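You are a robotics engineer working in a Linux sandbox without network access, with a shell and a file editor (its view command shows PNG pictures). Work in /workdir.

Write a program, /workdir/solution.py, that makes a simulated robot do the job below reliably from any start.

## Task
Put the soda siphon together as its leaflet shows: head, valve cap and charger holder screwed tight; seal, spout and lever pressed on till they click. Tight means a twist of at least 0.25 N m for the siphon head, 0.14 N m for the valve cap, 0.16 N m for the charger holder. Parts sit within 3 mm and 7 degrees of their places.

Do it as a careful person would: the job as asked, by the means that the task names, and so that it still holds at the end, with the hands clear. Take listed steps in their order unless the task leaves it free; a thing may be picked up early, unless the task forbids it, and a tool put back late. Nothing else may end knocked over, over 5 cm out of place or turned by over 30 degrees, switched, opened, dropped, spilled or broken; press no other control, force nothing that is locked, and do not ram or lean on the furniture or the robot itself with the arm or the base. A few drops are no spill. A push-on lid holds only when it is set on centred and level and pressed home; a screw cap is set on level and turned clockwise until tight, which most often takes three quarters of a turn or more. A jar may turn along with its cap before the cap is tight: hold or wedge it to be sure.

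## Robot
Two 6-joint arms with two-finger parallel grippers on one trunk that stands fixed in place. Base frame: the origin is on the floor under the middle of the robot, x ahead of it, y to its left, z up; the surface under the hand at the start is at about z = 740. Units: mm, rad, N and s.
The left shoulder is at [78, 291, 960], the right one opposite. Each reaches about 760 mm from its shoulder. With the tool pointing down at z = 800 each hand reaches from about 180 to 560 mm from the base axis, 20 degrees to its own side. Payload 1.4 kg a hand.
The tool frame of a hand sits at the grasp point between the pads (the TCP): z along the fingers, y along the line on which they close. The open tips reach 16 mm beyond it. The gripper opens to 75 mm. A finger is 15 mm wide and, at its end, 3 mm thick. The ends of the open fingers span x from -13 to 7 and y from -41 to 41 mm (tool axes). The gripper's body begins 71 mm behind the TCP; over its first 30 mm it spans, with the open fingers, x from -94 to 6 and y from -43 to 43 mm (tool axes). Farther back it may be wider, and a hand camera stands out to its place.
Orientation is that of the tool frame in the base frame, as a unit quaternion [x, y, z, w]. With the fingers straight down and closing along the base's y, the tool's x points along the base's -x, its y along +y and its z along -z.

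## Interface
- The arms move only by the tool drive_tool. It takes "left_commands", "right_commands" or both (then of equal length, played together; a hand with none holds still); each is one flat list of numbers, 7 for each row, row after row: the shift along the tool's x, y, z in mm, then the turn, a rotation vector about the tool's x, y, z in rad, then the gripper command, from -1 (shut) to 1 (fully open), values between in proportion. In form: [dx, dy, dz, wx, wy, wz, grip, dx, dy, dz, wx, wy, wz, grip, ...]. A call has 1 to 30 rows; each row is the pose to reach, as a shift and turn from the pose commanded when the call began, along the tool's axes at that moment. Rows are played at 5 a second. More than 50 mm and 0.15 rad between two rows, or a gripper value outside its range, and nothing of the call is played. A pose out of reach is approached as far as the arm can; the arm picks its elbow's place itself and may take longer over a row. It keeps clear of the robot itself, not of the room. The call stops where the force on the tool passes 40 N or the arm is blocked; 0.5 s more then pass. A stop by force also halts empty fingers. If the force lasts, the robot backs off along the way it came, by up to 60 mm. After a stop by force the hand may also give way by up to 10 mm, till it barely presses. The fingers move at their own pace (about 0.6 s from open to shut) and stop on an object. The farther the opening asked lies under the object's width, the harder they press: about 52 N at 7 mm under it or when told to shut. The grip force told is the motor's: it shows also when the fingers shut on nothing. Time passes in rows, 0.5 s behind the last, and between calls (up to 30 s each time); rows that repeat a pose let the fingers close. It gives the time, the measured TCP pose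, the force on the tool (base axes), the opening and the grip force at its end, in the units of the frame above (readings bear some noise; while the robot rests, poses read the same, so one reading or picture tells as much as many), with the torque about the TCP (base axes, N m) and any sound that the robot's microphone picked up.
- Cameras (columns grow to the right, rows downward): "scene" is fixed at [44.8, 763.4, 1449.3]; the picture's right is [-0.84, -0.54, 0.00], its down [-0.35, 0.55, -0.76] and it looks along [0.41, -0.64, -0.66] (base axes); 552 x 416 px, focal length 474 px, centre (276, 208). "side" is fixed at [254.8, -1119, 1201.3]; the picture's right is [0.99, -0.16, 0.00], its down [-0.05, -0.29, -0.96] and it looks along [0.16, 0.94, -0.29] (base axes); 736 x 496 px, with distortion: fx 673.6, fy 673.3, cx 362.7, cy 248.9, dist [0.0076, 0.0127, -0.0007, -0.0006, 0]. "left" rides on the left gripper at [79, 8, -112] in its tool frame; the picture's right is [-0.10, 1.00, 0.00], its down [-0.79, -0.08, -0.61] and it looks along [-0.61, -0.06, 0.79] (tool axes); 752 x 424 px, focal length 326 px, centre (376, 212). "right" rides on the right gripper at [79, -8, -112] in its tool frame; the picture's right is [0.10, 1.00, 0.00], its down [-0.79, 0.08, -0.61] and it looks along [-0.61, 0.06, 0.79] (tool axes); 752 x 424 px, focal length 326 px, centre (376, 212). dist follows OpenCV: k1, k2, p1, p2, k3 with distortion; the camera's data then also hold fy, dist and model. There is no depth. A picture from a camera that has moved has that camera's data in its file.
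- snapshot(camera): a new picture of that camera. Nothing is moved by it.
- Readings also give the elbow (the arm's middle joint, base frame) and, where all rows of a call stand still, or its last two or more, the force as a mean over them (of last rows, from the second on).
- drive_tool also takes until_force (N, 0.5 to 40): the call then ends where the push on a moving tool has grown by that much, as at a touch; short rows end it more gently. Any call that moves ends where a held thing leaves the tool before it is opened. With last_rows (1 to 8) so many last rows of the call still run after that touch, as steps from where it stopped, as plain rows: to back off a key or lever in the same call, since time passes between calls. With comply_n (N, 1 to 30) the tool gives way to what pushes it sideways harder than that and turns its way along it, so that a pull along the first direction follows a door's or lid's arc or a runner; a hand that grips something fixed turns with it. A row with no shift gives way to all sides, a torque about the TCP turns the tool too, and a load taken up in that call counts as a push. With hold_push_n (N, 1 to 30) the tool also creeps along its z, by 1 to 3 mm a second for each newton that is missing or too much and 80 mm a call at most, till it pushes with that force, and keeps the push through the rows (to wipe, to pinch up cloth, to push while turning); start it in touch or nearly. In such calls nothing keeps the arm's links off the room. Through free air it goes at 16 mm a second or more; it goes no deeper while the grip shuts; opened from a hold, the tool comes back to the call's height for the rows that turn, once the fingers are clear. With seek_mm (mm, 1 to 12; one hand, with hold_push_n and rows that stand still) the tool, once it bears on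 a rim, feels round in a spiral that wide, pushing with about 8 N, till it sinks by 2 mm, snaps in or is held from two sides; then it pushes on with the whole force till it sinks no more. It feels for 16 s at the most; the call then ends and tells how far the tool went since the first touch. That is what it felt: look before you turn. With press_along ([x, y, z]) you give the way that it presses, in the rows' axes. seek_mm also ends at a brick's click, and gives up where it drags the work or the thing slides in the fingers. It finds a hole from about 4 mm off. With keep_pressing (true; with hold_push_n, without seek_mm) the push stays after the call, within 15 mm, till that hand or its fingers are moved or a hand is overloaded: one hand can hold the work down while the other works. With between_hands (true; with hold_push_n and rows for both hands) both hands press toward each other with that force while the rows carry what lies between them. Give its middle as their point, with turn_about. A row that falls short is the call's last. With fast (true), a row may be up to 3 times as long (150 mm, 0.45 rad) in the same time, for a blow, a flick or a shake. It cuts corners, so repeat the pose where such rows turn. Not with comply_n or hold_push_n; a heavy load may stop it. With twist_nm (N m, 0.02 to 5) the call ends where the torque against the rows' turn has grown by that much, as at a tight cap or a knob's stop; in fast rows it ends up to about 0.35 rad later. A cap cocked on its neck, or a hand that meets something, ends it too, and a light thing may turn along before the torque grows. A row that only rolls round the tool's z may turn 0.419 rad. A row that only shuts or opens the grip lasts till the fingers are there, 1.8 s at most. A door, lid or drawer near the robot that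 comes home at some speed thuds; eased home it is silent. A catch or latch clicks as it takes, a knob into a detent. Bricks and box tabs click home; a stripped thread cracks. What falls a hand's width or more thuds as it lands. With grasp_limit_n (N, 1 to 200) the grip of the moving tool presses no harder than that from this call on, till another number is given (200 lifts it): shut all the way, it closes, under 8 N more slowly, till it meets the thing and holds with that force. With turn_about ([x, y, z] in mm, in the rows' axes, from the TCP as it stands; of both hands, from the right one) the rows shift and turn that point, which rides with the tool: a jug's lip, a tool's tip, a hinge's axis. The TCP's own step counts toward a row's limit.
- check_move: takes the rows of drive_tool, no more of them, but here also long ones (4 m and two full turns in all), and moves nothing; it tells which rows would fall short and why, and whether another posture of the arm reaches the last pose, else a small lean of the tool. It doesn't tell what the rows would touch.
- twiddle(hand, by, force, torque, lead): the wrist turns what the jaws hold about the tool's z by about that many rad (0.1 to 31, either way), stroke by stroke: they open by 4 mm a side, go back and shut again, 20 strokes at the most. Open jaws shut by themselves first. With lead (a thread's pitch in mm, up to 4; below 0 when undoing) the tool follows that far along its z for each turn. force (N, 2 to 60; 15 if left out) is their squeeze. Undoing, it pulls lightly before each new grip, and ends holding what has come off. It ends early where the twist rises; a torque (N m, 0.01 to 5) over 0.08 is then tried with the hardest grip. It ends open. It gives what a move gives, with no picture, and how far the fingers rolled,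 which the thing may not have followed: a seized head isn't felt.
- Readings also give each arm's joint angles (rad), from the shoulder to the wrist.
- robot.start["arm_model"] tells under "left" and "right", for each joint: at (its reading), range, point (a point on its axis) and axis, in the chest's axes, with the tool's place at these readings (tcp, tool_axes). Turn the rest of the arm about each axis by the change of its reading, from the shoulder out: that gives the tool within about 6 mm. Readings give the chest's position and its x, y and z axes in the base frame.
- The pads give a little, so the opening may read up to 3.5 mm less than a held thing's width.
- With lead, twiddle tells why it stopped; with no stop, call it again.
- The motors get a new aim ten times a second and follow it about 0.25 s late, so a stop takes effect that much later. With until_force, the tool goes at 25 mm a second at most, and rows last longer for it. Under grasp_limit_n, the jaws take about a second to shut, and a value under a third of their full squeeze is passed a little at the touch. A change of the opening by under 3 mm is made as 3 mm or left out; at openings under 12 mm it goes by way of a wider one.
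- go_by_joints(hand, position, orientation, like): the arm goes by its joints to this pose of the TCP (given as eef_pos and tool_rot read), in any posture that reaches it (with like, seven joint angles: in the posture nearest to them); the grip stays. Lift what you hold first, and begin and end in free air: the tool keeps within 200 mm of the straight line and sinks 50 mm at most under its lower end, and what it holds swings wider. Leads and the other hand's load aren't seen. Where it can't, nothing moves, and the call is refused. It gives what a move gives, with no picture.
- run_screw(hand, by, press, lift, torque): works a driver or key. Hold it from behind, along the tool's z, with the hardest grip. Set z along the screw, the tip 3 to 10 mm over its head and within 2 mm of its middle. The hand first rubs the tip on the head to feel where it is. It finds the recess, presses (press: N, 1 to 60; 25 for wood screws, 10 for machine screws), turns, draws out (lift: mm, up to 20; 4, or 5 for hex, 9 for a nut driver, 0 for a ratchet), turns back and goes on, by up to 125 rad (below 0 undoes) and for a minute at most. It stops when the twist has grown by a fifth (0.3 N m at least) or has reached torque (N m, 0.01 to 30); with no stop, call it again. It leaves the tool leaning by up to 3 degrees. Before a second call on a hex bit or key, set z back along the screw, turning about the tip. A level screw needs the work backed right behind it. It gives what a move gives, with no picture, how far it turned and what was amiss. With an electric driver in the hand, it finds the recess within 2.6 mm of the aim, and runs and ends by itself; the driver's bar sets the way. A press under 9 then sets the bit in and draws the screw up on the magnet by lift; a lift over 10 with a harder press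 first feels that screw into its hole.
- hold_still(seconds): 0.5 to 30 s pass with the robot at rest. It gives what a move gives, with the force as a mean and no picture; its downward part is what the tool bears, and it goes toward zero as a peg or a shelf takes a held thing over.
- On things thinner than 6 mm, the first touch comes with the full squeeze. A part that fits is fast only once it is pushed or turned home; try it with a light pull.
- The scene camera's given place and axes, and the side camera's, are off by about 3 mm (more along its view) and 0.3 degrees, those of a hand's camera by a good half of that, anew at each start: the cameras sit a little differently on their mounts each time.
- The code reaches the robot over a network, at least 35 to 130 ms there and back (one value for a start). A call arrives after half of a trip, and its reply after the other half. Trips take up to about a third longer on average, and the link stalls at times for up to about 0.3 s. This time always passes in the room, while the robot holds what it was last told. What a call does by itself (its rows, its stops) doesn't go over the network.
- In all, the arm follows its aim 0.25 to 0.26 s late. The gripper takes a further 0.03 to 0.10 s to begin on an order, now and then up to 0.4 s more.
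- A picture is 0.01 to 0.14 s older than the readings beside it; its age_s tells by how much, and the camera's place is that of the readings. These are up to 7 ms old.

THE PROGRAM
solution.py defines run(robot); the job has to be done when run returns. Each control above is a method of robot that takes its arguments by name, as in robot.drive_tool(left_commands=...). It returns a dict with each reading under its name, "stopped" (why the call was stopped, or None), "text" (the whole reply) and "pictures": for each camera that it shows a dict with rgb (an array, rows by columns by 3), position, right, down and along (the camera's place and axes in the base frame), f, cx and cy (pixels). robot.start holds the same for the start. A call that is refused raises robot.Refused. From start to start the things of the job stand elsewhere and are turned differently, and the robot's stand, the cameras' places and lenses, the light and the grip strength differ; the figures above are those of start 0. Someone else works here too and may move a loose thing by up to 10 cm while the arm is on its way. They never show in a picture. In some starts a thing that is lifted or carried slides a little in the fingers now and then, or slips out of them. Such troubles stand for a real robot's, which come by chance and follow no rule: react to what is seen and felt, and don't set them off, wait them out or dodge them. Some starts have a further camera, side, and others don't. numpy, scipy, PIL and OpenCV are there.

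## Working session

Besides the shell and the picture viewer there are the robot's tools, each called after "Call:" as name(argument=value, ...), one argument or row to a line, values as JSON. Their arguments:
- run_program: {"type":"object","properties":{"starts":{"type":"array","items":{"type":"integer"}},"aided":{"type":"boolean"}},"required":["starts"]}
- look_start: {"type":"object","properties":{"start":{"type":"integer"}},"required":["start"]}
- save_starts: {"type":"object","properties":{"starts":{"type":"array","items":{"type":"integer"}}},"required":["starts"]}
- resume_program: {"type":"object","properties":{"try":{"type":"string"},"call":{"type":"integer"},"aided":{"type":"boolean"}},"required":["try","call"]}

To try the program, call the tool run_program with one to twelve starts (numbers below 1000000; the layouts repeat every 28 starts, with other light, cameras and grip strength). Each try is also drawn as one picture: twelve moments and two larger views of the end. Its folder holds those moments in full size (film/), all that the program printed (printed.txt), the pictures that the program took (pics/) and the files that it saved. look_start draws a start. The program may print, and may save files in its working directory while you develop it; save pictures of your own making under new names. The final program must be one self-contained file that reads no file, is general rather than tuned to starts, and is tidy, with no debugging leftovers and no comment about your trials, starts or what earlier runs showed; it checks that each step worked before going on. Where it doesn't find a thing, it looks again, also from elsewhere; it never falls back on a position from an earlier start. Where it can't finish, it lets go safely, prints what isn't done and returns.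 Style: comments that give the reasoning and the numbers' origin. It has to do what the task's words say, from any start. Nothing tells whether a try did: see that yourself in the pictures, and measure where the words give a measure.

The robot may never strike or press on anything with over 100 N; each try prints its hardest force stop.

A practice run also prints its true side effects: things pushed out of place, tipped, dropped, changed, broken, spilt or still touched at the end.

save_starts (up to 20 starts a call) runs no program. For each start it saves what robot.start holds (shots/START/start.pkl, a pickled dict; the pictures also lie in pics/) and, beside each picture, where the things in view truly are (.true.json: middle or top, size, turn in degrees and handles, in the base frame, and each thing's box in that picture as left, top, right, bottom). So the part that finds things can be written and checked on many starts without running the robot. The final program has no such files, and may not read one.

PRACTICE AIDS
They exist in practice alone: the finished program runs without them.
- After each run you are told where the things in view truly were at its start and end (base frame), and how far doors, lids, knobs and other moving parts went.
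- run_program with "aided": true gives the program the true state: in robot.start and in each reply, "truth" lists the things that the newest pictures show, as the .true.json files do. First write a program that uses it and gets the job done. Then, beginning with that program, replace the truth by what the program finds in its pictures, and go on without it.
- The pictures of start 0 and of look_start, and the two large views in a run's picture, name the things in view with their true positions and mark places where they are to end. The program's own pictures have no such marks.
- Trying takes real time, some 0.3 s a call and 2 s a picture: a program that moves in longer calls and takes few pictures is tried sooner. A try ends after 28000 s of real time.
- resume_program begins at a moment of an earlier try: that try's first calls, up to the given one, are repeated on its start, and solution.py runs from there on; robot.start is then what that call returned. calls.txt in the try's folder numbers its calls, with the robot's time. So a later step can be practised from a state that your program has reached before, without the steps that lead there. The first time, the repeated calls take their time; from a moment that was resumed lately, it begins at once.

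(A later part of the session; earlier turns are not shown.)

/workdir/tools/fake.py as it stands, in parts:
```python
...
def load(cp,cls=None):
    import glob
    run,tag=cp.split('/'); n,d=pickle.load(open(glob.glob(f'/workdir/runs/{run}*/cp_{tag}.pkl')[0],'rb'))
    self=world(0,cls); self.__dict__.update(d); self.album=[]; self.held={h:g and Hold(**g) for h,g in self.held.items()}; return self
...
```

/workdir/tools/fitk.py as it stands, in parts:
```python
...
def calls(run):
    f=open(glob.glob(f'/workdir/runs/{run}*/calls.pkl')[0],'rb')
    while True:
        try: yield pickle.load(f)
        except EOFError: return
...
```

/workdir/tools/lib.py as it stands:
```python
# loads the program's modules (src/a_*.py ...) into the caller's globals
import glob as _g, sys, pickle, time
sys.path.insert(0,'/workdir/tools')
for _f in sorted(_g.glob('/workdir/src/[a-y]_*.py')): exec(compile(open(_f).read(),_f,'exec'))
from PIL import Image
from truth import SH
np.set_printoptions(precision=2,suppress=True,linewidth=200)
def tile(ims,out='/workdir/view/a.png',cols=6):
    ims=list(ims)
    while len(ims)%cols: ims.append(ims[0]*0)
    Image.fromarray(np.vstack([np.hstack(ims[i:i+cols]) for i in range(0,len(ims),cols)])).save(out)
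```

```bash
cd /workdir; cat src/i_skills.py src/j_fasten.py
```

```text
# ---------------------------------------------------------------------------
# Looking, picking up and setting down
# ---------------------------------------------------------------------------

def aimed(hand, x, y, z, yaw, lean):
    """A tool pose of the left hand, or its mirror image for the right one."""
    return shift(x, SIDE[hand] * y, z) @ turn("z", SIDE[hand] * yaw) @ turn("y", -lean) @ DOWN


# These five views of each hand cover the table in reach, and their turns show the wrist's errors.
SURVEY = [(290, 190, 1010, 0, -2), (380, 220, 1030, 0, 14), (470, 220, 1050, 0, 30), (400, 90, 1000, 80, 0),
          (430, 330, 1000, -80, 0)]
PARKED = (300, 430, 1030, 30, 14)
SQUEEZE = {"bottle": 200, "gasket": 10, "seal": 10, "spring": 10}  # N; rubber and the spring would give


class Hands(Planner):
    def __init__(self, robot):
        super().__init__(robot)
        self.album = []  # pictures of the whole table
        self.held = dict.fromkeys(SIDE)  # the Hold that each hand grips

    def look(self, hands, *wanted):
        """Takes pictures and learns from all in them. Tells which things were seen in place and which missed."""
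        seen = {}
        for hand in hands:
            for name, there in self.see(self.snap(hand), wanted).items():
                seen[name] = there or seen.get(name, False)
        return seen

    def park(self, hand):
        goal = aimed(hand, *PARKED)
        if np.linalg.norm(gap(self.pose(hand), goal)[:3]) > 30:
            self.travel(hand, goal)

    def survey(self, names):
        self.album = []
        for hand in SIDE:
            self.park(hand)
        for hand in SIDE:
            for view in SURVEY:
                self.travel(hand, aimed(hand, *view))
                self.album.append(self.snap(hand))
                self.see_fingers(self.album[-1])
            self.park(hand)
        self.find(names, self.album)
        for picture in self.album:
            picture.bodies = [(SHAPES[name], self.pose(name)) for name in self.things()]
            picture.bodies += [body for hand, (T, _, opening) in picture.state.items() for body in gripper(hand, T, opening)]

    def inspect(self, name):
        """Finds a thing anew, in two close pictures of where it was thought to be."""
        spot, pictures, across = apply(self.pose(name), SHAPES[name].middle), [], None
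        hand = "left" if spot[1] > 0 else "right"
        hand = OTHER[hand] if self.held[hand] else hand
        self.park(OTHER[hand])
        self.grip[hand] = OPEN
        for _ in range(2):
            if (view := self.viewpoint(hand, spot, SHAPES[name].radius, across)) is not None:
                self.travel(hand, view)
                pictures.append(self.snap(hand))
                self.see(pictures[-1], [])
                across = spot - self.pose(hand + " eye")[:3, 3]
        self.find([name], pictures)

    def seek(self, name):
        """Looks for a thing where it last was, then all over the table."""
        if name in self.parent:
            self.inspect(name)
        if name not in self.parent:
            self.survey([name])
            if name in self.parent:
                self.inspect(name)
        if name not in self.parent:
            raise Trouble(f"the {name} is nowhere to be seen")

    def begin(self):
        for hand in SIDE:
            x, y, z = self.read[hand][:3, 3]
            if z < 985:
                self.slide(hand, pose((min(x, 400), y, 990), self.read[hand]))
        self.survey(CUES)
        self.find_leaflet(self.album)
        self.floor = TABLE

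    def pick(self, name, grasp):
        hand = grasp.hand
        self.park(OTHER[hand])
        self.grip[hand] = OPEN
        self.travel(hand, self.pose(name) @ grasp.T @ shift(z=-BACK))
        for back, doubt in ((BACK, 5), (18, 2)):
            self.slide(hand, self.pose(name) @ grasp.T @ shift(z=-back))
            self.unsettle(name, doubt)
            if not self.look([hand], name).get(name):
                raise Trouble(f"the {name} isn't where it was")
            self.grip[hand] = grasp.opening
        goal = self.pose(name) @ grasp.T
        self.slide(hand, goal, 8)
        self.settle(hand, goal, within=0.7)
        self.squeeze(name, hand, grasp.hold.width, SQUEEZE.get(name, 30))
        # The pads centre the part between them and set its sides along them.
        pads = pose(apply(self.pose(name), grasp.hold.frame[:3, 3]), self.pose(hand))
        off = apply(inv(self.pose(hand)), pads[:3, 3])[1]
        self.hang(name, hand, pose(-off * pads[:3, 1]) @ self.pose(name), pads, (1, 0, 1, 1, 1, 1),
                  sigmas((0.5, 0.2, 0.5), (0.5, 1.5, 0.5)))
        self.held[hand] = grasp.hold
        self.slide(hand, shift(z=25) @ self.pose(hand), 8)
        self.look([hand], name)

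    def squeeze(self, name, hand, width, force):
        self.fingers(hand, 0, grasp_limit_n=force)
        # The pads give by up to 3.5 mm.
        if not -5 < self.opening[hand] - width < 3:
            raise Trouble(f"the fingers shut to {self.opening[hand]:.1f} mm on the {name}")

    def aim(self, kind, name, T):
        """The pose, spun as suits the arm, in which to leave a held part at a station."""
        hand, grasp = self.parent[name], inv(self.local[name])
        family = Family(self.held[hand], 0, spins(10 if name in SPINS else 360) @ grasp)
        _, best = kind(self, {hand: Room(self, hand, OTHER[hand])}, name, T, [family]).best(hand, 0)
        if best is None:
            raise Trouble(f"the {name} can't be placed as it is held")
        return T @ best @ inv(grasp)

    def let_go(self, name, parent, T, spread, play):
        hand = self.parent[name]
        self.fingers(hand, self.held[hand].width + 2 * play)
        self.hang(name, parent, T, T, np.zeros(6), np.zeros(6))
        self.P[self.index[name], self.index[name]] = spread
        self.held[hand] = None

    def set_down(self, name, T):
        """Puts a held thing on the table."""
        hand, T = self.parent[name], self.aim(OnTable, name, T)
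        self.travel(hand, shift(z=25) @ T @ inv(self.local[name]))
        self.unsettle(name)
        self.look([hand], name)
        self.slide(hand, shift(z=4) @ T @ inv(self.local[name]), 8)
        self.step(hand, (0, 0, TABLE - 1 - apply(self.pose(name), SHAPES[name].skin)[:, 2].min()), 1.5)
        T = pose(gap(T, self.pose(name))[:3] * (1, 1, 0)) @ T
        self.let_go(name, None, T, resting_spread(name, T, 4, 4), PLAY)
        self.withdraw(hand, BACK)
        self.loosen(hand, sigmas(2, 0.3))
        self.look([hand], name)

    def move_bottle(self):
        """Stands the bottle where both arms can work on it, and it is in the way of as little as may be."""
        rooms, kinds = self.rooms(), families("bottle")
        here = OnTable(self, rooms, "bottle", self.pose("bottle"), kinds)
        for spot, _ in itertools.islice(self.free_spots("bottle", 45, WORKPLACE), 4):
            if np.linalg.norm(spot - here.T[:2, 3]) < 25:
                return
            there = OnTable(self, rooms, "bottle", shift(*spot, TABLE), kinds)
            if grasp := transfer(here, there):
                self.pick("bottle", grasp)
                return self.set_down("bottle", there.T)


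# ---------------------------------------------------------------------------
# Fitting the parts
# ---------------------------------------------------------------------------

WORKPLACE = (320, 0)


class Fitter(Hands):
    def fetch(self, name):
        """Takes a part in hand so that it can be fitted, by way of the table if need be."""
        for _ in range(3):
            grasp, stop = self.plan(name)
            if grasp is None:
                raise Trouble(f"there is no way to take the {name}")
            self.pick(name, grasp)
            if stop is None:
                return grasp.hand
            self.set_down(name, stop.T)
        raise Trouble(f"the {name} doesn't come to lie as it should")

    def tool_for(self, name, height, aside=(0, 0, 0), spun=None):
        """The tool's pose that has the held part above its seat."""
        seat = self.seat(name)
        if name in SPINS:
            seat = seat @ turn("z", heading((inv(seat) @ (self.pose(name) if spun is None else spun))[:3, 0]))
        return pose(aside) @ seat @ shift(z=height) @ inv(self.local[name])

    def height(self, name):
        """How far a part is above its seat."""
        return (inv(self.seat(name)) @ self.pose(name))[2, 3]

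    def line_up(self, name, *where, within=0.5):
        self.settle(self.parent[name], self.tool_for(name, *where), self.local[name][:3, 3], within)

    def watch(self, hand, spot):
        """Brings the other hand's camera to see a spot from the side."""
        other = OTHER[hand]
        view = self.viewpoint(other, spot, 12, spot - self.pose(hand + " eye")[:3, 3])
        if view is not None:
            self.grip[other] = OPEN
            self.travel(other, view)

    def carry(self, name):
        """Takes a held part to just above its entry, with the other hand watching."""
        hand, entry, T = self.parent[name], SEATS[name].entry, self.aim(OnSeat, name, self.seat(name))
        self.travel(hand, self.tool_for(name, entry + HOVER + 3, spun=T))
        self.watch(hand, apply(T, (0, 0, entry + 3)))

    def sight(self, name, doubt):
        """Looks with both cameras at a held part and its seat, which may both have moved a little."""
        hand = self.parent[name]
        self.unsettle(name, doubt)
        self.unsettle("bottle", doubt / 2)
        return self.look([hand, OTHER[hand]], name, SEATS[name].parent)

    def lower(self, name, goal, aside):
        """Lowers a held part towards a height above its seat; tells whether it got there.

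        The arm is a spring of 1 to 3 N/mm, so a part that is caught shows as a lag behind the command. Short steps
        keep that lag, and the push, small.
        """
        hand, lag = self.parent[name], -1.0  # friction alone takes up a millimetre when the arm turns back
        while (now := self.height(name)) > goal + 0.7:
            way = gap(self.pose(name), self.seat(name))[:3] + aside
            down = min(2.5 if now > SEATS[name].entry - 16 or lag > 1 else 8, max(now - goal, 1.5))
            self.step(hand, (*np.clip(0.4 * way[:2], -0.5, 0.5), -down), max(down / 3, 1.3))
            lag = max(lag + down - (now - self.height(name)), 0)
            if lag > 2.8:
                return False
        return True

    def insert(self, name, goal):
        """Pecks at a seat till the part goes in, down to a height.

        The closest fits have 0.4 mm of play, and both the pictures and each move are off by about as much. So a
        part that is caught is lifted a little and tried again close by, in a widening pattern.
        """
        hand, level = self.parent[name], SEATS[name].entry
        self.slide(hand, self.tool_for(name, level + HOVER), 6)
        self.sight(name, 1.5)
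        for peck in range(20):
            aside = 0.25 * math.sqrt(peck % 20) * turn("z", 137.5 * peck)[:3, 0]
            if peck % 5 == 0:
                self.slide(hand, self.tool_for(name, level + 3), 4)
                self.sight(name, 0.5 if peck else 0.2)
            self.slide(hand, self.tool_for(name, level + 3, aside), 4)
            self.line_up(name, level + 2, aside)
            if self.lower(name, goal, aside):
                return peck
            level = min(self.height(name) + 0.5, SEATS[name].entry)
        raise Trouble(f"the {name} doesn't go in")

    def release(self, name):
        hand = self.parent[name]
        T = self.tool_for(name, SEATS[name].loose) @ self.local[name]
        self.let_go(name, SEATS[name].parent, T, np.diag(sigmas((0.7, 0.7, 2), (1.5, 1.5, 3)) ** 2), 3)
        self.withdraw(hand, 35)
        return self.look([hand, OTHER[hand]], name)


# ---------------------------------------------------------------------------
# Screwing and pressing
# ---------------------------------------------------------------------------

# Where each screwed part is gripped, and the twist (N m) that the task asks for.
THREADS = {"head": (Hold(shift(z=53), 22.4), 0.25), "cap": (Hold(shift(z=11), 32), 0.14),
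           "holder": (Hold(shift(z=62), 29.6), 0.16)}
# Where the fingertips bear on each part that clicks, and how far they are opened for it.
CLICKS = {"spout": ((6, 0, 36), 0), "seal": ((0, 0, 9.7), 12), "lever": ((0, 0, 44), 0)}


def from_above(middle, degrees, lean, depth):
    """Tool poses that lean about the pads' line, with the fingertips so deep beyond a point."""
    return pose(middle) @ np.array([turn("z", a) for a in degrees]) @ turn("y", -lean) @ DOWN @ shift(-1, 0, depth - 16)


class Fastener(Fitter):
    def stroke(self, name, hands):
        """The hand, its lean, its bearing at the start and its sweep for the longest good stroke round a part."""
        hold, options = THREADS[name][0], []
        middle = apply(self.pose(name), hold.frame[:3, 3])
        for hand, lean in itertools.product(hands, (10, 15, 20, 25, 35)):
            room, poses = Room(self, hand, OTHER[hand], name), from_above(middle, range(0, 360, 10), lean, 8)
            postures = self.posture(hand, np.array([poses, shift(z=-20) @ poses, poses @ shift(z=-20)]))
            free = [spare > 0.08 and room.clearance(T, q, hold.width + 2 * PLAY) > 3
                    for T, q, spare in zip(poses, postures[0], leeway(postures).min(axis=0))]
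            for first in range(36):
                count = sum(1 for _ in itertools.takewhile(bool, [free[first - k] for k in range(16)]))
                # Only a hand that stands nearly upright can press without pushing sideways.
                options.append((10 * count - 4 * lean if count > 3 else -np.inf, hand, lean, 10 * first, 10 * count - 10))
        if np.isinf(max(options)[0]):
            raise Trouble(f"no hand can turn the {name}")
        return max(options)[1:]

    def screw(self, name):
        hold, torque = THREADS[name]
        hand, lean, first, sweep = self.stroke(name, SIDE)

        def middle():
            return apply(self.pose(name), hold.frame[:3, 3])

        def grasp():
            return from_above(middle(), [first], lean, 8)[0]

        self.park(OTHER[hand])
        self.grip[hand] = hold.width + 2 * PLAY
        self.travel(hand, grasp() @ shift(z=-20))
        for _ in range(int(1500 / sweep) + 2):
            for doubt in (2, 0.5):
                self.unsettle(name, doubt)
                if not self.look([hand], name, "head").get("head"):
                    raise Trouble("the siphon isn't where it was")
                self.slide(hand, grasp(), 6)
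            self.settle(hand, grasp())
            self.squeeze(name, hand, hold.width, 200)
            self.step(hand, -10 * UP, 2)
            turned = self.spin(hand, middle(), sweep, twist_nm=0.15)
            snug = self.last["stopped"]
            if snug:
                turned += self.tighten(hand, middle(), torque)
            else:
                self.step(hand, 10 * UP, 3)
            self.fingers(hand, hold.width + 2 * PLAY)
            self.local[name] = self.local[name] @ shift(z=-SEATS[name].loose * turned / 1080) @ turn("z", -turned)
            self.loosen(name, sigmas((0, 0, 0.3), (0, 0, 5)))
            self.unsettle(name, 2)
            self.look([hand], name, "head")
            if snug:
                self.withdraw(hand, 25)
                return self.look([hand], name, "head")
            self.spin(hand, middle(), -turned)
        raise Trouble(f"the {name} doesn't get tight")

    def tighten(self, hand, middle, torque):
        self.step(hand, -15 * UP, 2)
        turned = 0
        for _ in range(10):
            turned += self.spin(hand, middle, 1.5)
            if self.last[hand + "_ft_torque"][2] > 1.3 * torque + 0.1:
                break
        self.spin(hand, middle, -1.5)
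        self.step(hand, 15 * UP, 3)
        return turned

    def press(self, name):
        point, opening = CLICKS[name]
        tips = np.concatenate([from_above((0, 0, 0), range(0, 360, 15), lean, 0) @ shift(x=3) for lean in range(5, 36, 5)])

        def tool(height):
            return pose(apply(self.pose(name), point) + height * UP)

        options = []
        for hand in SIDE:
            room, poses = Room(self, hand, OTHER[hand], name), tool(0) @ tips
            postures = self.posture(hand, np.array([poses, shift(z=-25) @ poses, shift(z=20) @ poses]))
            # The wrist is soft, so it has to stand right above the fingertips.
            overhang = np.array([np.linalg.norm((chain(hand, q)[1][3:5] - chain(hand, q)[0][:3, 3] - 16 * T[:3, 2])[:, :2])
                                 for q, T in zip(postures[0], poses)])
            cost, index = cheapest(strain(postures).max(axis=0) + overhang / 20,
                                   lambda k: crowding(room.clearance(shift(z=3) @ poses[k], postures[0, k], opening)), 20)
            options.append((cost, hand, index))
        cost, hand, index = min(options)
        if index is None:
            raise Trouble(f"no hand can press on the {name}")
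        self.park(OTHER[hand])
        self.grip[hand] = opening
        self.travel(hand, tool(20) @ tips[index])
        self.watch(hand, tool(0)[:3, 3])
        for height, doubt in ((8, 1.5), (3, 0.3)):
            self.unsettle(name, doubt)
            self.look([hand, OTHER[hand]], name, "head")
            self.slide(hand, tool(height) @ tips[index], 4)
        self.settle(hand, tool(2) @ tips[index], (0, 0, 16))
        start, sunk, clicked = self.pose(hand), 0, False
        while not clicked and sunk < 40 and self.last[hand + "_ft_force"][2] < 34:
            aside = apply(start, (0, 0, 16)) - apply(self.pose(hand), (0, 0, 16))
            clicked = "click" in self.step(hand, (*0.7 * aside[:2], -2), 1)["text"]
            sunk += 2
        self.step(hand, (sunk + 2) * UP, 3)
        self.slide(hand, shift(z=15) @ start, 6)
        self.loosen(name, sigmas((0.2, 0.2, 3), (1, 1, 2)))
        self.unsettle(name, 1.5)
        self.look([hand, OTHER[hand]], name, "head")
        return clicked
```

```bash
cd /workdir; cat src/z_debug.py tools/e2.py tools/build.py tools/fake.py tools/lg.sh tools/ovs.py tools/ed.py tools/t_plan.py; ls runs; ls runs/030*| head -40
```

```text
# ======================= development harness (not part of the final program) =======================
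import pickle, time, base64, zlib, traceback
from PIL import Image
np.set_printoptions(precision=2, suppress=True, linewidth=220)
TRUE = {'bottle':'siphon bottle','collar':'neck collar','sleeve':'level sleeve','riser':'riser tube','gasket':'neck gasket','head':'siphon head','piston':'valve piston','spring':'valve spring','cap':'valve cap','spout':'siphon spout','seal':'inlet seal','charger':'gas charger','holder':'charger holder','lever':'siphon lever'}
LOG = open('log.txt', 'w', buffering=1) if 'OFFLINE' not in globals() else None
CALLS = LOG and open('calls.pkl', 'wb')
def log(*a):
    if LOG: print(*a, file=LOG)

class Spy:
    def __init__(s, robot, n=0): s.r, s.n, s.start, s.Refused, s.truth = robot, n, robot.start, robot.Refused, {}
    def __getattr__(s, k):
        f = getattr(s.r, k)
        def call(**kw):
            s.n += 1; r = f(**kw)
            for t in r.get('truth') or []: s.truth[t['name']] = t
            if k != 'snapshot' and 'time_s' in r:
                h = kw.get('hand') or ('left' if 'left_commands' in kw else 'right'); c = kw.get(h + '_commands', [])
                pickle.dump((s.n, k, kw, {a: b for a, b in r.items() if a not in ('pictures', 'truth')}), CALLS); CALLS.flush()
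                extra = [l for l in r['text'].split('\n') if l and not l.startswith(('left_', 'right_', 'time_s', 'chest', 'left joints allow', 'right joints allow'))]
                log(f"  #{s.n} {r['time_s']:.1f} {k[:5]} {h[0]} n{len(c)//7}", np.array(c[-7:]), {a: b for a, b in kw.items() if 'commands' not in a} or '', '->', r[h + '_eef_pos'], 'F', r[h + '_ft_force'], 'M', r[h + '_ft_torque'], 'w', r[h + '_gripper_width'], r[h + '_gripper_force'], extra or '')
            return r
        return call

_see = Sight.see
def see(self, picture, names, others=True):
    before = {n: (self.pose(n), self.spread(n, self.recall(picture))) for n in self.things()}; T0 = picture.T
    seen = _see(self, picture, names, others)
    if LOG and others:
        n = self.robot.n; self.recall(picture); im = cv2.resize(picture.rgb, None, fx=2, fy=2, interpolation=cv2.INTER_CUBIC)
        for name in self.things():
            o = Outline(picture, SHAPES[name], self.pose(name), self.bodies(name))
            for u in o.uv * 2 + 0.5: cv2.circle(im, (int(u[0] * 16), int(u[1] * 16)), 8, {True: (0, 255, 0), False: (255, 0, 255), None: (0, 200, 255)}[seen.get(name)], -1, cv2.LINE_AA, 4)
        Image.fromarray(picture.rgb).save(f'r{n:04d}.png'); Image.fromarray(im[::-1, ::-1]).save(f'o{n:04d}.jpg', quality=85)
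        held = [m for m in self.things() if self.parent[m] in SIDE]
        log(f'  #{n} look {picture.hand[0]}', 'seen', ' '.join(m.upper() if m in names else m[:3] for m in seen if seen[m]), '| MISSED' * (not all(seen.values())), *[m.upper() if m in names else m[:3] for m in seen if not seen[m]],
            *[f'| {m} rel {offs(self, m)} sd {np.sqrt(np.diag(self.spread(m, SEATS[m].parent))) * (1, 1, 1, 57, 57, 57)}' for m in held if m in SEATS])
        pickle.dump((picture.hand, picture.T, {m: self.pose(m) for m in self.things()}, {h: (self.pose(h), self.opening[h]) for h in SIDE}, seen, T0, before, np.median(self.whites[picture.hand], axis=0)), open(f'o{n:04d}.pkl', 'wb'))
    return seen
Sight.see = see

def offs(self, m):
    D = inv(pose(self.seat(m)[:3, 3])) @ self.pose(m)
    return np.r_[D[:3, 3], np.degrees(D[:2, 2])]

def tr(self, *names):
    return {n: (t['centre'], t['foot_top_z'], t['tilt'], t['yaw']) for n in names if (t := self.robot.truth.get(TRUE[n]))}

def checkpoint(self, tag):
    d = {k: v for k, v in self.__dict__.items() if k not in ('robot', 'last', 'album', 'latest')}
    d['held'] = {h: g and g.__dict__ for h, g in self.held.items()}
    d['album'] = [(p.hand, p.state, np.packbits(p.pale[::2, ::2]), [(n, T) for s, T in p.bodies for n in SHAPES if SHAPES[n] is s]) for p in self.album]
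    pickle.dump((self.robot.n, d), open(f'cp_{tag}.pkl', 'wb')); log('CHECKPOINT', tag, self.robot.n)

def start(robot, cls):
    if 'RESUME' in globals():
        n, d = pickle.loads(zlib.decompress(base64.b64decode(RESUME))); self = cls(Spy(robot, n)); self.__dict__.update(d); self.take(robot.start)
        self.held = {h: g and Hold(**g) for h, g in self.held.items()}
        album, self.album = self.album, []
        for hand, state, pale, bodies in album:
            p = Picture(dict(rgb=np.zeros((424, 752, 3), np.uint8), f=326.2, cx=376, cy=212), pose()); p.hand, p.state = hand, state
            p.pale = np.unpackbits(pale).reshape(212, 376).repeat(2, 0).repeat(2, 1) > 0; self.album.append(p)
            p.bodies = [(SHAPES[n], T) for n, T in bodies] + [b for h, (T, _, o) in state.items() for b in gripper(h, T, o)]
        return self
    return cls(Spy(robot))

def brief(f):
    def run(robot):
        try: f(robot)
        except Exception as e:
            log(traceback.format_exc()); print('EXC', repr(e), [f'{x.name}:{x.lineno}' for x in traceback.extract_tb(e.__traceback__)][-4:])
    return run

_lower = Fitter.lower
def lower(self, name, goal, aside):
    o = offs(self, name); ok = _lower(self, name, goal, aside); log('PECK', name, ok, 'aim', np.array(aside)[:2], 'from', o, 'to', offs(self, name)); return ok
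Fitter.lower = lower
@brief
def run(robot):
    self=start(robot,Fastener)
    self.release('spout'); print('spout',offs(self,'spout').round(1),tr(self,'spout')); print('click',self.press('spout'),offs(self,'spout').round(1),tr(self,'spout'))
    for name in ('seal','charger','holder','lever'):
        checkpoint(self,name)
        h=self.fetch(name); self.carry(name); checkpoint(self,name+'_gate')
        low=release_height(name,h,inv(self.local[name]),self.held[h].width)
        n=self.insert(name,low+1); s=self.sight(name,1); o=offs(self,name); checkpoint(self,name+'_in')
        s=self.release(name); print(name,'pecks',n,'low',round(low,1),o.round(1),'end',s.get(name),offs(self,name).round(1),tr(self,name))
        if name in CLICKS: print('click',self.press(name),offs(self,name).round(1),tr(self,name))
        if name in THREADS: self.screw(name); print('screwed',offs(self,name).round(1),tr(self,name))
# build.py [experiment.py] [run/cp_tag]  -> solution.py (dev);  build.py final -> solution.py without the harness
import sys,glob,pickle,zlib,base64
a=sys.argv[1:]; s=''.join(open(f).read() for f in sorted(glob.glob('/workdir/src/[a-y]_*.py')))
if a!=['final']:
    s+=open('/workdir/src/z_debug.py').read()
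    for x in a:
        if x.endswith('.py'): s+='\n'+open(x).read()
        else:
            b=open(f'/workdir/runs/{x}.pkl','rb').read(); s+='\nRESUME=%r\n'%base64.b64encode(zlib.compress(b))
            import pickletools; print('resume at call',next(arg for op,arg,_ in pickletools.genops(b) if op.name.startswith('BININT')))
open('/workdir/solution.py','w').write(s); compile(s,'solution.py','exec')
# a kinematic stand-in for planning tests: perfect arms, things where the truth says
exec(open('/workdir/tools/lib.py').read())
from truth import truth
def world(s,cls=None):
    class F(cls or Fitter):
        def is_table(self,spot,r): return True
    self=F.__new__(F); Sight.__init__(self); self.grip=dict.fromkeys(SIDE,OPEN); self.floor=TABLE; self.held=dict.fromkeys(SIDE); self.album=[]
    for h in SIDE: T=aimed(h,*PARKED); self.note(h,T,joints(h,T))
    t=truth(s)
    for m in list(SH)+['block','leaflet']:
        tt=t.get(SH.get(m,{'block':'draining block'}.get(m,m)))
        if not tt: continue
        x,y=tt['centre'][:2]; a=tt['yaw']; tilt=RESTS[m][0]
        if m=='leaflet': self.add(m,None,shift(x,y,TABLE)@turn('z',a+90)@shift(x=-67),np.zeros((6,6))); continue
        if m=='spout': tilt,a=-92,a+177
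        if m=='lever': tilt=-90
        if m in('sleeve','charger') and tt['tilt']>45: tilt=RESTS[m][1]
        self.add(m,None,resting(m,tilt,x,y,a),np.zeros((6,6)))
    return self
def load(cp,cls=None):
    import glob
    run,tag=cp.split('/'); n,d=pickle.load(open(glob.glob(f'/workdir/runs/{run}*/cp_{tag}.pkl')[0],'rb'))
    self=world(0,cls); self.__dict__.update(d); self.album=[]; self.held={h:g and Hold(**g) for h,g in self.held.items()}; return self
def why(w,name):
    rooms,kinds=w.rooms(),families(name)
    here,seat=OnTable(w,rooms,name,w.pose(name),kinds),OnSeat(w,rooms,name,w.seat(name),kinds)
    print(name,len(kinds),'families')
    for r,h in enumerate(SIDE):
        for k,f in enumerate(kinds):
            if np.isfinite(here.rough[r,k]+seat.rough[r,k]): print(h,k,f.hold.frame[:3,3],'lean',round(angle(f.poses[0][:3,2],-UP)),'c',round(f.cost,1),'low',seat.low[seat.starts[k]].round(1),'rough',here.rough[r,k].round(1),seat.rough[r,k].round(1),'best',round(here.best(h,k)[0],1),round(seat.best(h,k)[0],1))
#!/bin/bash
# lg.sh RUN from to : compact log
awk -v a=$2 -v b=$3 '{if (match($0,/^  #[0-9]+/)) n=substr($0,4,RLENGTH-3)+0; if (n>=a && n<=b) print}' /workdir/runs/$1*/log.txt | sed -E 's/ +/ /g; s/\[ /[/g; s/ drive//; s/ sd \[.*//; s/(seen)( (block|leaflet))*/\1/' | cut -c1-${4:-170}
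# ovs.py "RUN n.. opts" "RUN n.. opts" ... : several ov.py calls, tiled as 500px squares (needs -c)
import subprocess,sys,numpy as np,cv2
from PIL import Image
ims=[]
for a in sys.argv[1:]:
    subprocess.run(['python','/workdir/tools/ov.py']+a.split()); im=np.array(Image.open('/workdir/view/a.png'))
    ims+=[t for t in (im[i:i+500,j:j+500] for i in range(0,im.shape[0],500) for j in range(0,im.shape[1],500)) if t.any()]
c=min(len(ims),4); ims=[cv2.resize(t,(380,380),interpolation=cv2.INTER_AREA) for t in ims]
while len(ims)%c: ims.append(ims[0]*0)
Image.fromarray(np.vstack([np.hstack(ims[i:i+c]) for i in range(0,len(ims),c)])).save('/workdir/view/a.png')
def sub(f,a,b,n=1):
    f='/workdir/src/'+f if '/' not in f else f
    s=open(f).read(); assert a in s,(f,a); open(f,'w').write(s.replace(a,b) if n==0 else s.replace(a,b,n))
def between(f,a,b,new):
    "replaces from the start of a up to (not including) b"
    f='/workdir/src/'+f if '/' not in f else f
    s=open(f).read(); i=s.index(a); j=s.index(b,i+1) if b else len(s); open(f,'w').write(s[:i]+new+s[j:])
exec(open('/workdir/tools/fake.py').read())
ORDER=list(SEATS)
for s in map(int,sys.argv[1:]):
    w=world(s); t0=time.time(); out=[]
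    spot=next(w.free_spots('bottle',45,WORKPLACE))[0]; r=w.rooms(); k=families('bottle')
    g=transfer(OnTable(w,r,'bottle',w.pose('bottle'),k),OnTable(w,r,'bottle',shift(*spot,TABLE),k)); out.append(f'{spot} {g and round(g.cost,1)}')
    w.local['bottle']=shift(*spot,TABLE)
    for m in ORDER:
        if m not in w.parent: out.append(m+' ?'); w.add(m,SEATS[m].parent,SEATS[m].T,np.zeros((6,6))); continue
        txt=m[:3]; t1=time.time()
        for i in range(3):
            g,stop=w.plan(m); txt+=f' {g.hand[0]}{g.cost:.1f}/{angle(g.T[:3,2],-UP):.0f}' if g else ' NONE'
            if stop is None: break
            w.local[m]=stop.T; txt+='>'
        out.append(txt+(f' ({time.time()-t1:.0f}s)' if time.time()-t1>8 else '')); w.add(m,SEATS[m].parent,SEATS[m].T@(turn('z',-90) if m=='head' else pose()),np.zeros((6,6)))
    print(s,' | '.join(out),round(time.time()-t0),flush=True)
003_start0
004_start0
005_start0
007_start13
008_start13
008_start19
009_start13
010_start2800
010_start2801
010_start2803
010_start2804
010_start2808
010_start2809
010_start2811
010_start2814
010_start2823
010_start2824
011_start2801
012_start2800
013_start2801
014_start2800
014_start2801
015_start2800
015_start2805
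015_start2806
015_start2813
016_start2813
017_start2802
017_start2805
017_start2806
017_start2813
018_start2805
018_start2806
018_start2807
018_start2813
019_start2805
020_start2805
021_start2805
022_start2805
023_start2805
024_start2805
025_start2805
026_start2805
027_start2805
028_start2805
029_start2805
030_start2805
calls.pkl
calls.txt
cp_seal.pkl
film
film.png
log.txt
o0889.jpg
o0889.pkl
o0890.jpg
o0890.pkl
o0898.jpg
o0898.pkl
o0899.jpg
o0899.pkl
o0901.jpg
o0901.pkl
o0902.jpg
o0902.pkl
o0926.jpg
o0926.pkl
o0927.jpg
o0927.pkl
o0932.jpg
o0932.pkl
o0934.jpg
o0934.pkl
o0939.jpg
o0939.pkl
pics
printed.txt
r0889.png
r0890.png
r0898.png
r0899.png
r0901.png
r0902.png
r0926.png
r0927.png
r0932.png
r0934.png
```

```bash
cd /workdir; tools/lg.sh 030 885 945 200; cat runs/030*/printed.txt | tail -20; python - <<'E'
import pickle
f=open('/workdir/runs/030_start2805/calls.pkl','rb')
c=pickle.load(f); print(c[0],c[1],c[3].keys()); print(c[3]['text'])
E
```

```text
 #887 1489.2 r n3 [0. 0. 0. 0. 0. 0. -0.43] -> [416.7, 57.2, 969.2] F [-1.5, -0.1, 2.6] M [-0.07, 0.09, 0.01] w 21.1 0.0 
 #888 1490.3 r n3 [0.38 0.29 -20.12 0. 0. -0. -0.43] -> [417.4, 39.0, 965.5] F [2.9, 0.7, -1.6] M [-0.01, 0.05, -0.04] w 21.1 0.2 
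 #889 look r seen hea SPOUT 
 #890 look l seen blo cap SPOUT 
 #891 1494.0 r n5 [-47.18 -0.76 -62.78 0.01 0.03 0.1 -0.43] -> [416.1, -31.5, 1002.4] F [3.2, 0.5, -2.2] M [-0.02, -0.01, -0.01] w 21.1 0.0 
 #892 1498.2 r n18 [-39.09 -131.5 -231.49 1.16 0.17 0.57 -0.43] -> [540.9, -268.2, 1002.4] F [-0.9, 1.3, -2.4] M [0.03, -0.12, 0.03] w 21.1 0.0 
 #893 1502.1 r n17 [64.76 -75.08 -264.41 0.83 0.54 0.32 -0.43] -> [311.0, -430.3, 1034.3] F [3.6, -0.2, 1.1] M [0.03, -0.04, -0.04] w 21.1 0.1 
 #894 1503.7 l n4 [7.52 -9.26 -58.8 0. 0. 0. -1. ] -> [387.9, 128.2, 1018.5] F [-3.1, 2.0, -2.6] M [-0.01, -0.06, 0.03] w 0.0 38.4 
 #895 1507.2 l n14 [22.33 -24.27 4.34 0.06 -0.08 1.03 -1. ] -> [398.8, 97.2, 1021.6] F [-5.4, 3.8, -2.6] M [-0.04, -0.02, 0.01] w 0.0 38.8 
 #896 1510.3 l n13 [-24.5 -28.97 7.69 -0. -0.09 0.81 -1. ] -> [424.1, 70.1, 1024.2] F [-0.1, 0.5, 0.9] M [-0.03, 0.04, 0.01] w 0.0 38.2 
 #897 1515.7 r n22 [126.44 426.46 28.76 -0.44 0.35 0.02 1. ] -> [430.6, -5.8, 975.1] F [-5.0, -2.6, -1.5] M [-0.04, -0.06, 0.04] w 75.0 0.1 
 #898 look l seen HEAD hol cap lev | MISSED SPOUT
 #899 look r seen HEAD | MISSED SPOUT
 #900 1519.3 l n6 [3.16 -0.34 11.2 -0. -0. -0. -1. ] -> [425.5, 69.0, 1010.9] F [4.3, -2.8, 1.2] M [0.04, 0.06, -0.02] w 0.0 38.3 
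 #901 look l seen HEAD hol cap lev | MISSED SPOUT
 #902 look r seen HEAD | MISSED SPOUT
 #903 1522.8 l n3 [2.14 -0.3 2.69 -0. -0. -0.01 -1. ] -> [424.5, 69.7, 1007.0] F [4.8, -1.9, 2.2] M [0.01, 0.05, -0.04] w 0.0 38.7 
 #904 1524.1 l n4 [0.67 -0.03 1.88 0. 0. 0. -1. ] -> [424.3, 69.1, 1006.0] F [4.4, -2.1, 2.1] M [0.04, 0.03, -0.02] w 0.0 38.7 
 #905 1525.5 l n4 [0.83 0.37 1.83 0. 0. 0. -1. ] -> [424.0, 70.1, 1003.6] F [0.5, -0.2, -0.4] M [-0.01, 0.03, -0.06] w 0.0 38.9 
 #906 1526.8 l n4 [0.23 -0.01 2.04 0. 0. 0. -1. ] -> [424.6, 69.6, 1002.1] F [2.3, -1.0, 1.9] M [0.0, 0.0, -0.01] w 0.0 38.6 
 #907 1528.2 l n4 [0.78 -0.02 1.85 0. 0. 0. -1. ] -> [425.4, 69.4, 1001.5] F [4.0, -3.1, 5.6] M [0.02, 0.07, -0.01] w 0.0 38.5 
 #908 1529.6 l n4 [1.3 -0.28 1.65 0. 0. 0. -1. ] -> [425.3, 69.4, 1001.1] F [4.1, -2.4, 7.1] M [0.0, 0.05, -0.03] w 0.0 38.8 
 #909 1531.0 l n4 [1.28 -0.24 1.65 0. 0. 0. -1. ] -> [425.3, 69.4, 1000.3] F [2.7, -2.1, 8.0] M [0.02, 0.06, -0.02] w 0.0 38.8 
 #910 1532.3 l n4 [1.36 -0.24 1.62 0. 0. 0. -1. ] -> [425.0, 69.0, 1000.1] F [3.5, -1.1, 9.4] M [-0.08, 0.05, -0.04] w 0.0 38.8 
 #911 1533.7 l n4 [1.4 0.1 1.61 0. 0. 0. -1. ] -> [425.2, 69.4, 999.5] F [0.2, 0.1, 12.3] M [-0.07, 0.05, -0.04] w 0.0 38.5 
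 #912 1535.1 l n4 [1.41 -0.23 1.59 0. 0. 0. -1. ] -> [425.9, 68.7, 999.1] F [0.9, -0.3, 12.1] M [-0.02, 0.0, -0.01] w 0.0 38.6 
 #913 1536.4 l n4 [2.11 -0.19 1.31 0. 0. 0. -1. ] -> [427.2, 68.5, 998.4] F [1.3, -0.3, 14.1] M [-0.13, 0.05, -0.08] w 0.0 38.8 
 #914 1538.0 l n5 [2.95 -0.7 0.92 0. 0. 0. -1. ] -> [427.1, 68.4, 998.0] F [0.2, -0.6, 15.3] M [-0.1, 0.02, -0.02] w 0.0 38.9 
 #915 1539.5 l n5 [3.01 -0.62 0.87 0. 0. 0. -1. ] -> [428.4, 67.8, 997.4] F [0.4, 1.1, 17.4] M [-0.09, 0.0, -0.04] w 0.0 38.5 
 #916 1541.3 l n6 [4.08 -0.96 0.31 0. 0. 0. -1. ] -> [426.2, 69.1, 997.4] F [0.8, -0.6, 17.1] M [-0.07, -0.01, -0.01] w 0.0 38.7 
 #917 1542.7 l n4 [2.48 -0.59 1.05 0. 0. 0. -1. ] -> [427.3, 68.4, 997.0] F [-0.6, 0.7, 18.2] M [-0.07, -0.05, -0.01] w 0.0 38.8 
 #918 1544.2 l n5 [3.42 -0.77 0.55 0. 0. 0. -1. ] -> [426.6, 69.0, 996.4] F [0.1, 1.5, 19.2] M [-0.13, -0.07, 0.0] w 0.0 39.1 
 #919 1545.8 l n5 [2.89 -0.81 0.78 0. 0. 0. -1. ] -> [426.6, 68.7, 995.7] F [-0.4, 1.6, 20.2] M [-0.13, -0.05, -0.04] w 0.0 38.5 
 #920 1547.4 l n5 [3.11 -0.65 0.64 0. 0. 0. -1. ] -> [425.4, 69.5, 995.1] F [-0.1, 2.2, 19.6] M [-0.13, -0.07, -0.06] w 0.0 39.0 
 #921 1548.7 l n4 [2.26 -0.55 1.06 0. 0. 0. -1. ] -> [425.1, 69.3, 993.8] F [0.6, 1.3, 19.8] M [-0.16, -0.1, -0.04] w 0.0 38.5 
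 #922 1550.1 l n4 [2.26 -0.34 1.06 0. 0. 0. -1. ] -> [424.7, 69.6, 993.3] F [0.3, 1.5, 20.3] M [-0.15, -0.08, -0.03] w 0.0 38.5 
 #923 1551.5 l n4 [1.98 -0.33 1.19 0. 0. 0. -1. ] -> [426.5, 68.8, 992.7] F [-0.5, 2.1, 21.6] M [-0.13, -0.1, -0.02] w 0.0 38.1 
 #924 1555.2 l n16 [-20.17 2.17 -36.78 0. 0. 0. -1. ] -> [406.4, 81.7, 1013.4] F [-5.2, 2.6, -3.0] M [0.02, -0.06, 0.02] w 0.0 38.5 
 #925 1557.4 l n8 [-22.68 3.51 -0.51 0.01 0.01 -0. -1. ] -> [423.9, 70.0, 1021.2] F [-6.0, 2.4, -2.8] M [-0.06, -0.08, 0.02] w 0.0 38.9 
 #926 look l seen HEAD hol cap lev | MISSED SPOUT
 #927 look r seen HEAD SPOUT 
CHECKPOINT seal 927
 #928 1564.5 l n20 [313.36 191.84 -117.04 -0.39 0.12 -1.26 -1. ] -> [302.5, 435.9, 1028.6] F [1.7, 0.5, 1.3] M [0.0, 0.02, 0.0] w 0.0 38.4 
 #929 1570.1 r n22 [74.41 -100.01 -74.83 0.04 -0.19 -1.42 1. ] -> [308.9, -80.2, 1004.6] F [2.3, 2.3, 1.9] M [0.01, 0.01, -0.02] w 75.0 0.0 
 #930 1572.7 r n10 [69.52 -3.02 191.2 0.01 -0.01 -0.01 1. ] -> [335.2, -51.7, 805.5] F [0.6, 0.0, 1.4] M [0.0, 0.04, -0.01] w 75.0 0.1 
 #931 1573.7 r n2 [2.72 2.08 1.39 -0.01 -0.01 0.01 1. ] -> [331.6, -52.9, 801.7] F [1.5, 0.9, 1.3] M [-0.04, 0.04, -0.01] w 75.0 0.0 
 #932 look r seen SEAL 
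 #933 1575.8 r n4 [-0.97 1.18 26.11 -0.01 -0. 0. -0.12] -> [339.2, -40.4, 781.1] F [-2.9, -3.5, 0.9] M [0.03, -0.04, 0.07] w 33.3 0.0 
 #934 look r seen SEAL 
 #935 1577.8 r n5 [1.17 0.4 18.74 0. 0. 0. -0.12] -> [343.8, -33.3, 763.6] F [-1.8, -2.8, 1.4] M [-0.08, 0.05, 0.02] w 33.3 0.0 
 #936 1578.8 r n2 [-0.41 -0.12 -0.24 0. 0. 0. -0.12] -> [343.8, -33.2, 763.6] F [-1.7, -2.2, 1.3] M [-0.01, -0.01, 0.04] w 33.3 0.1 
 #937 1580.9 r n3 [0. 0. 0. 0. 0. 0. -1.] {'grasp_limit_n': 10} -> [345.4, -32.7, 764.3] F [-0.6, -0.8, 2.0] M [-0.04, 0.05, -0.01] w 15.1 8.3 
 #938 1582.7 r n6 [-13.38 0.31 -21.5 0. -0. -0. -1. ] -> [346.2, -32.0, 788.7] F [0.5, 0.7, -2.6] M [0.02, -0.04, 0.0] w 15.1 8.5 
 #939 look r seen SEAL | seal rel [14.15 -102.88 -186.65 -0.21 0.19]
Traceback (most recent call last):
 File "solution.py", line 1985, in run
 try: f(robot)
 ~^^^^^^^
 File "solution.py", line 2001, in run
 h=self.fetch(name); self.carry(name); checkpoint(self,name+'_gate')
 ~~~~~~~~~~^^^^^^
 File "solution.py", line 1734, in carry
 hand, entry, T = self.parent[name], SEATS[name].entry, self.aim(OnSeat, name, self.seat(name))
 ~~~~~~~~^^^^^^^^^^^^^^^^^^^^^^^^^^^^^^^
 File "solution.py", line 1653, in aim
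 raise Trouble(f"the {name} can't be placed as it is held")
<run_path>.Trouble: the seal can't be placed as it is held

spout [ 0.1  0.1  3.1  0.8 -0.2] {'spout': ([447.0, 64.0, 969.0], [947.0, 991.0], 6, 177.0)}
click False [ 0.2 -0.  -1.4  1.5  0.4] {'spout': ([448.0, 65.0, 969.0], [947.0, 991.0], 6, -180.0)}
EXC Trouble("the seal can't be placed as it is held") ['run:1985', 'run:2001', 'carry:1734', 'aim:1653']
887 drive_tool dict_keys(['stopped', 'text', 'time_s', 'left_eef_pos', 'left_tool_rot', 'left_ft_force', 'left_mean force', 'left_ft_torque', 'left_gripper_width', 'left_gripper_force', 'left_joint angles', 'left_elbow', 'right_eef_pos', 'right_tool_rot', 'right_ft_force', 'right_mean force', 'right_ft_torque', 'right_gripper_width', 'right_gripper_force', 'right_joint angles', 'right_elbow', "right joints allow a turn about the tool's z of", 'chest position', 'chest axes'])
time_s: 1489.2
left_eef_pos: [387.6, 129.2, 958.4]
left_tool_rot: [-0.513, 0.853, -0.099, -0.014]
left_ft_force: [-0.4, 1.2, -0.1]
left_mean force: [-0.72, 0.5, 0.06]
left_ft_torque: [0.0, -0.02, -0.03]
left_gripper_width: 75.0
left_gripper_force: 0.0
left_joint angles: [0.295, 0.269, 0.0, 1.642, 1.101, 1.417, 1.389]
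left_elbow: [145.9, 274.1, 1213.9]
right_eef_pos: [416.7, 57.2, 969.2]
right_tool_rot: [-0.456, 0.466, 0.529, 0.543]
right_ft_force: [-1.5, -0.1, 2.6]
right_mean force: [-1.28, -0.32, 1.95]
right_ft_torque: [-0.07, 0.09, 0.01]
right_gripper_width: 21.1
right_gripper_force: 0.0
right_joint angles: [0.485, 0.649, 0.0, 2.105, -1.482, 0.531, 0.258]
right_elbow: [219.1, -216.0, 1169.9]
right joints allow a turn about the tool's z of: [1.745, -0.698]
chest position: [-0.0, -0.0, 960.1]
chest axes: [[1.0, 0.0, 0.0], [0.0, 1.0, 0.0], [0.0, 0.0, 1.0]]
```

```bash
cd /workdir; rm -f view/a.png; python tools/ovs.py "030 898 899 901 902 926 927 -c spout:60"; cat tools/ov.py | head -30
```

```text
# ov.py RUN n1 n2 ... [-c part[:size]] [-r]  tiles overlay pictures (cropped round a part); -r raw pictures
exec(open('/workdir/tools/lib.py').read())
import os,glob
a=sys.argv[1:]; run=glob.glob(f'/workdir/runs/{a[0]}*')[0]; part=None; raw='-r' in a; a=[x for x in a if x!='-r']
if '-c' in a: i=a.index('-c'); part=a[i+1]; del a[i:i+2]
ims=[]
if os.path.exists('/workdir/view/a.png'): os.remove('/workdir/view/a.png')
ALL=sorted(int(f[-8:-4]) for f in glob.glob(run+'/o*.pkl'))
for n in map(int,a[1:]):
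    n=ALL[n] if n<0 else min(ALL,key=lambda k:abs(k-n))
    hand,T,P,G,seen=pickle.load(open(f'{run}/o{n:04d}.pkl','rb'))[:5]
    im=np.array(Image.open(f'{run}/o{n:04d}.jpg'))
    if raw: im=cv2.resize(np.array(Image.open(f'{run}/r{n:04d}.png').convert('RGB')),None,fx=2,fy=2,interpolation=cv2.INTER_CUBIC)[::-1,::-1]
    if part:
        nm,sz=(part+':100').split(':')[:2]; p=apply(inv(T),apply(P[nm],SHAPES[nm].middle if nm not in('bottle','riser') else (0,0,175))); u=np.array([1504,848])-2*(np.array([376,212])+326.2*p[:2]/p[2]); s=float(sz)/p[2]*652/500
        im=cv2.warpAffine(np.ascontiguousarray(im),np.array([[s,0,u[0]-250*s],[0,s,u[1]-250*s]]),(500,500),flags=cv2.INTER_CUBIC|cv2.WARP_INVERSE_MAP)
    else: im=cv2.resize(im,(752,424),interpolation=cv2.INTER_AREA)
    im=np.ascontiguousarray(im); cv2.putText(im,f'{n}{hand[0]}',(5,20),0,.6,(255,255,0),2); ims.append(im)
tile(ims,cols=min(len(ims),3 if part else 2))
```

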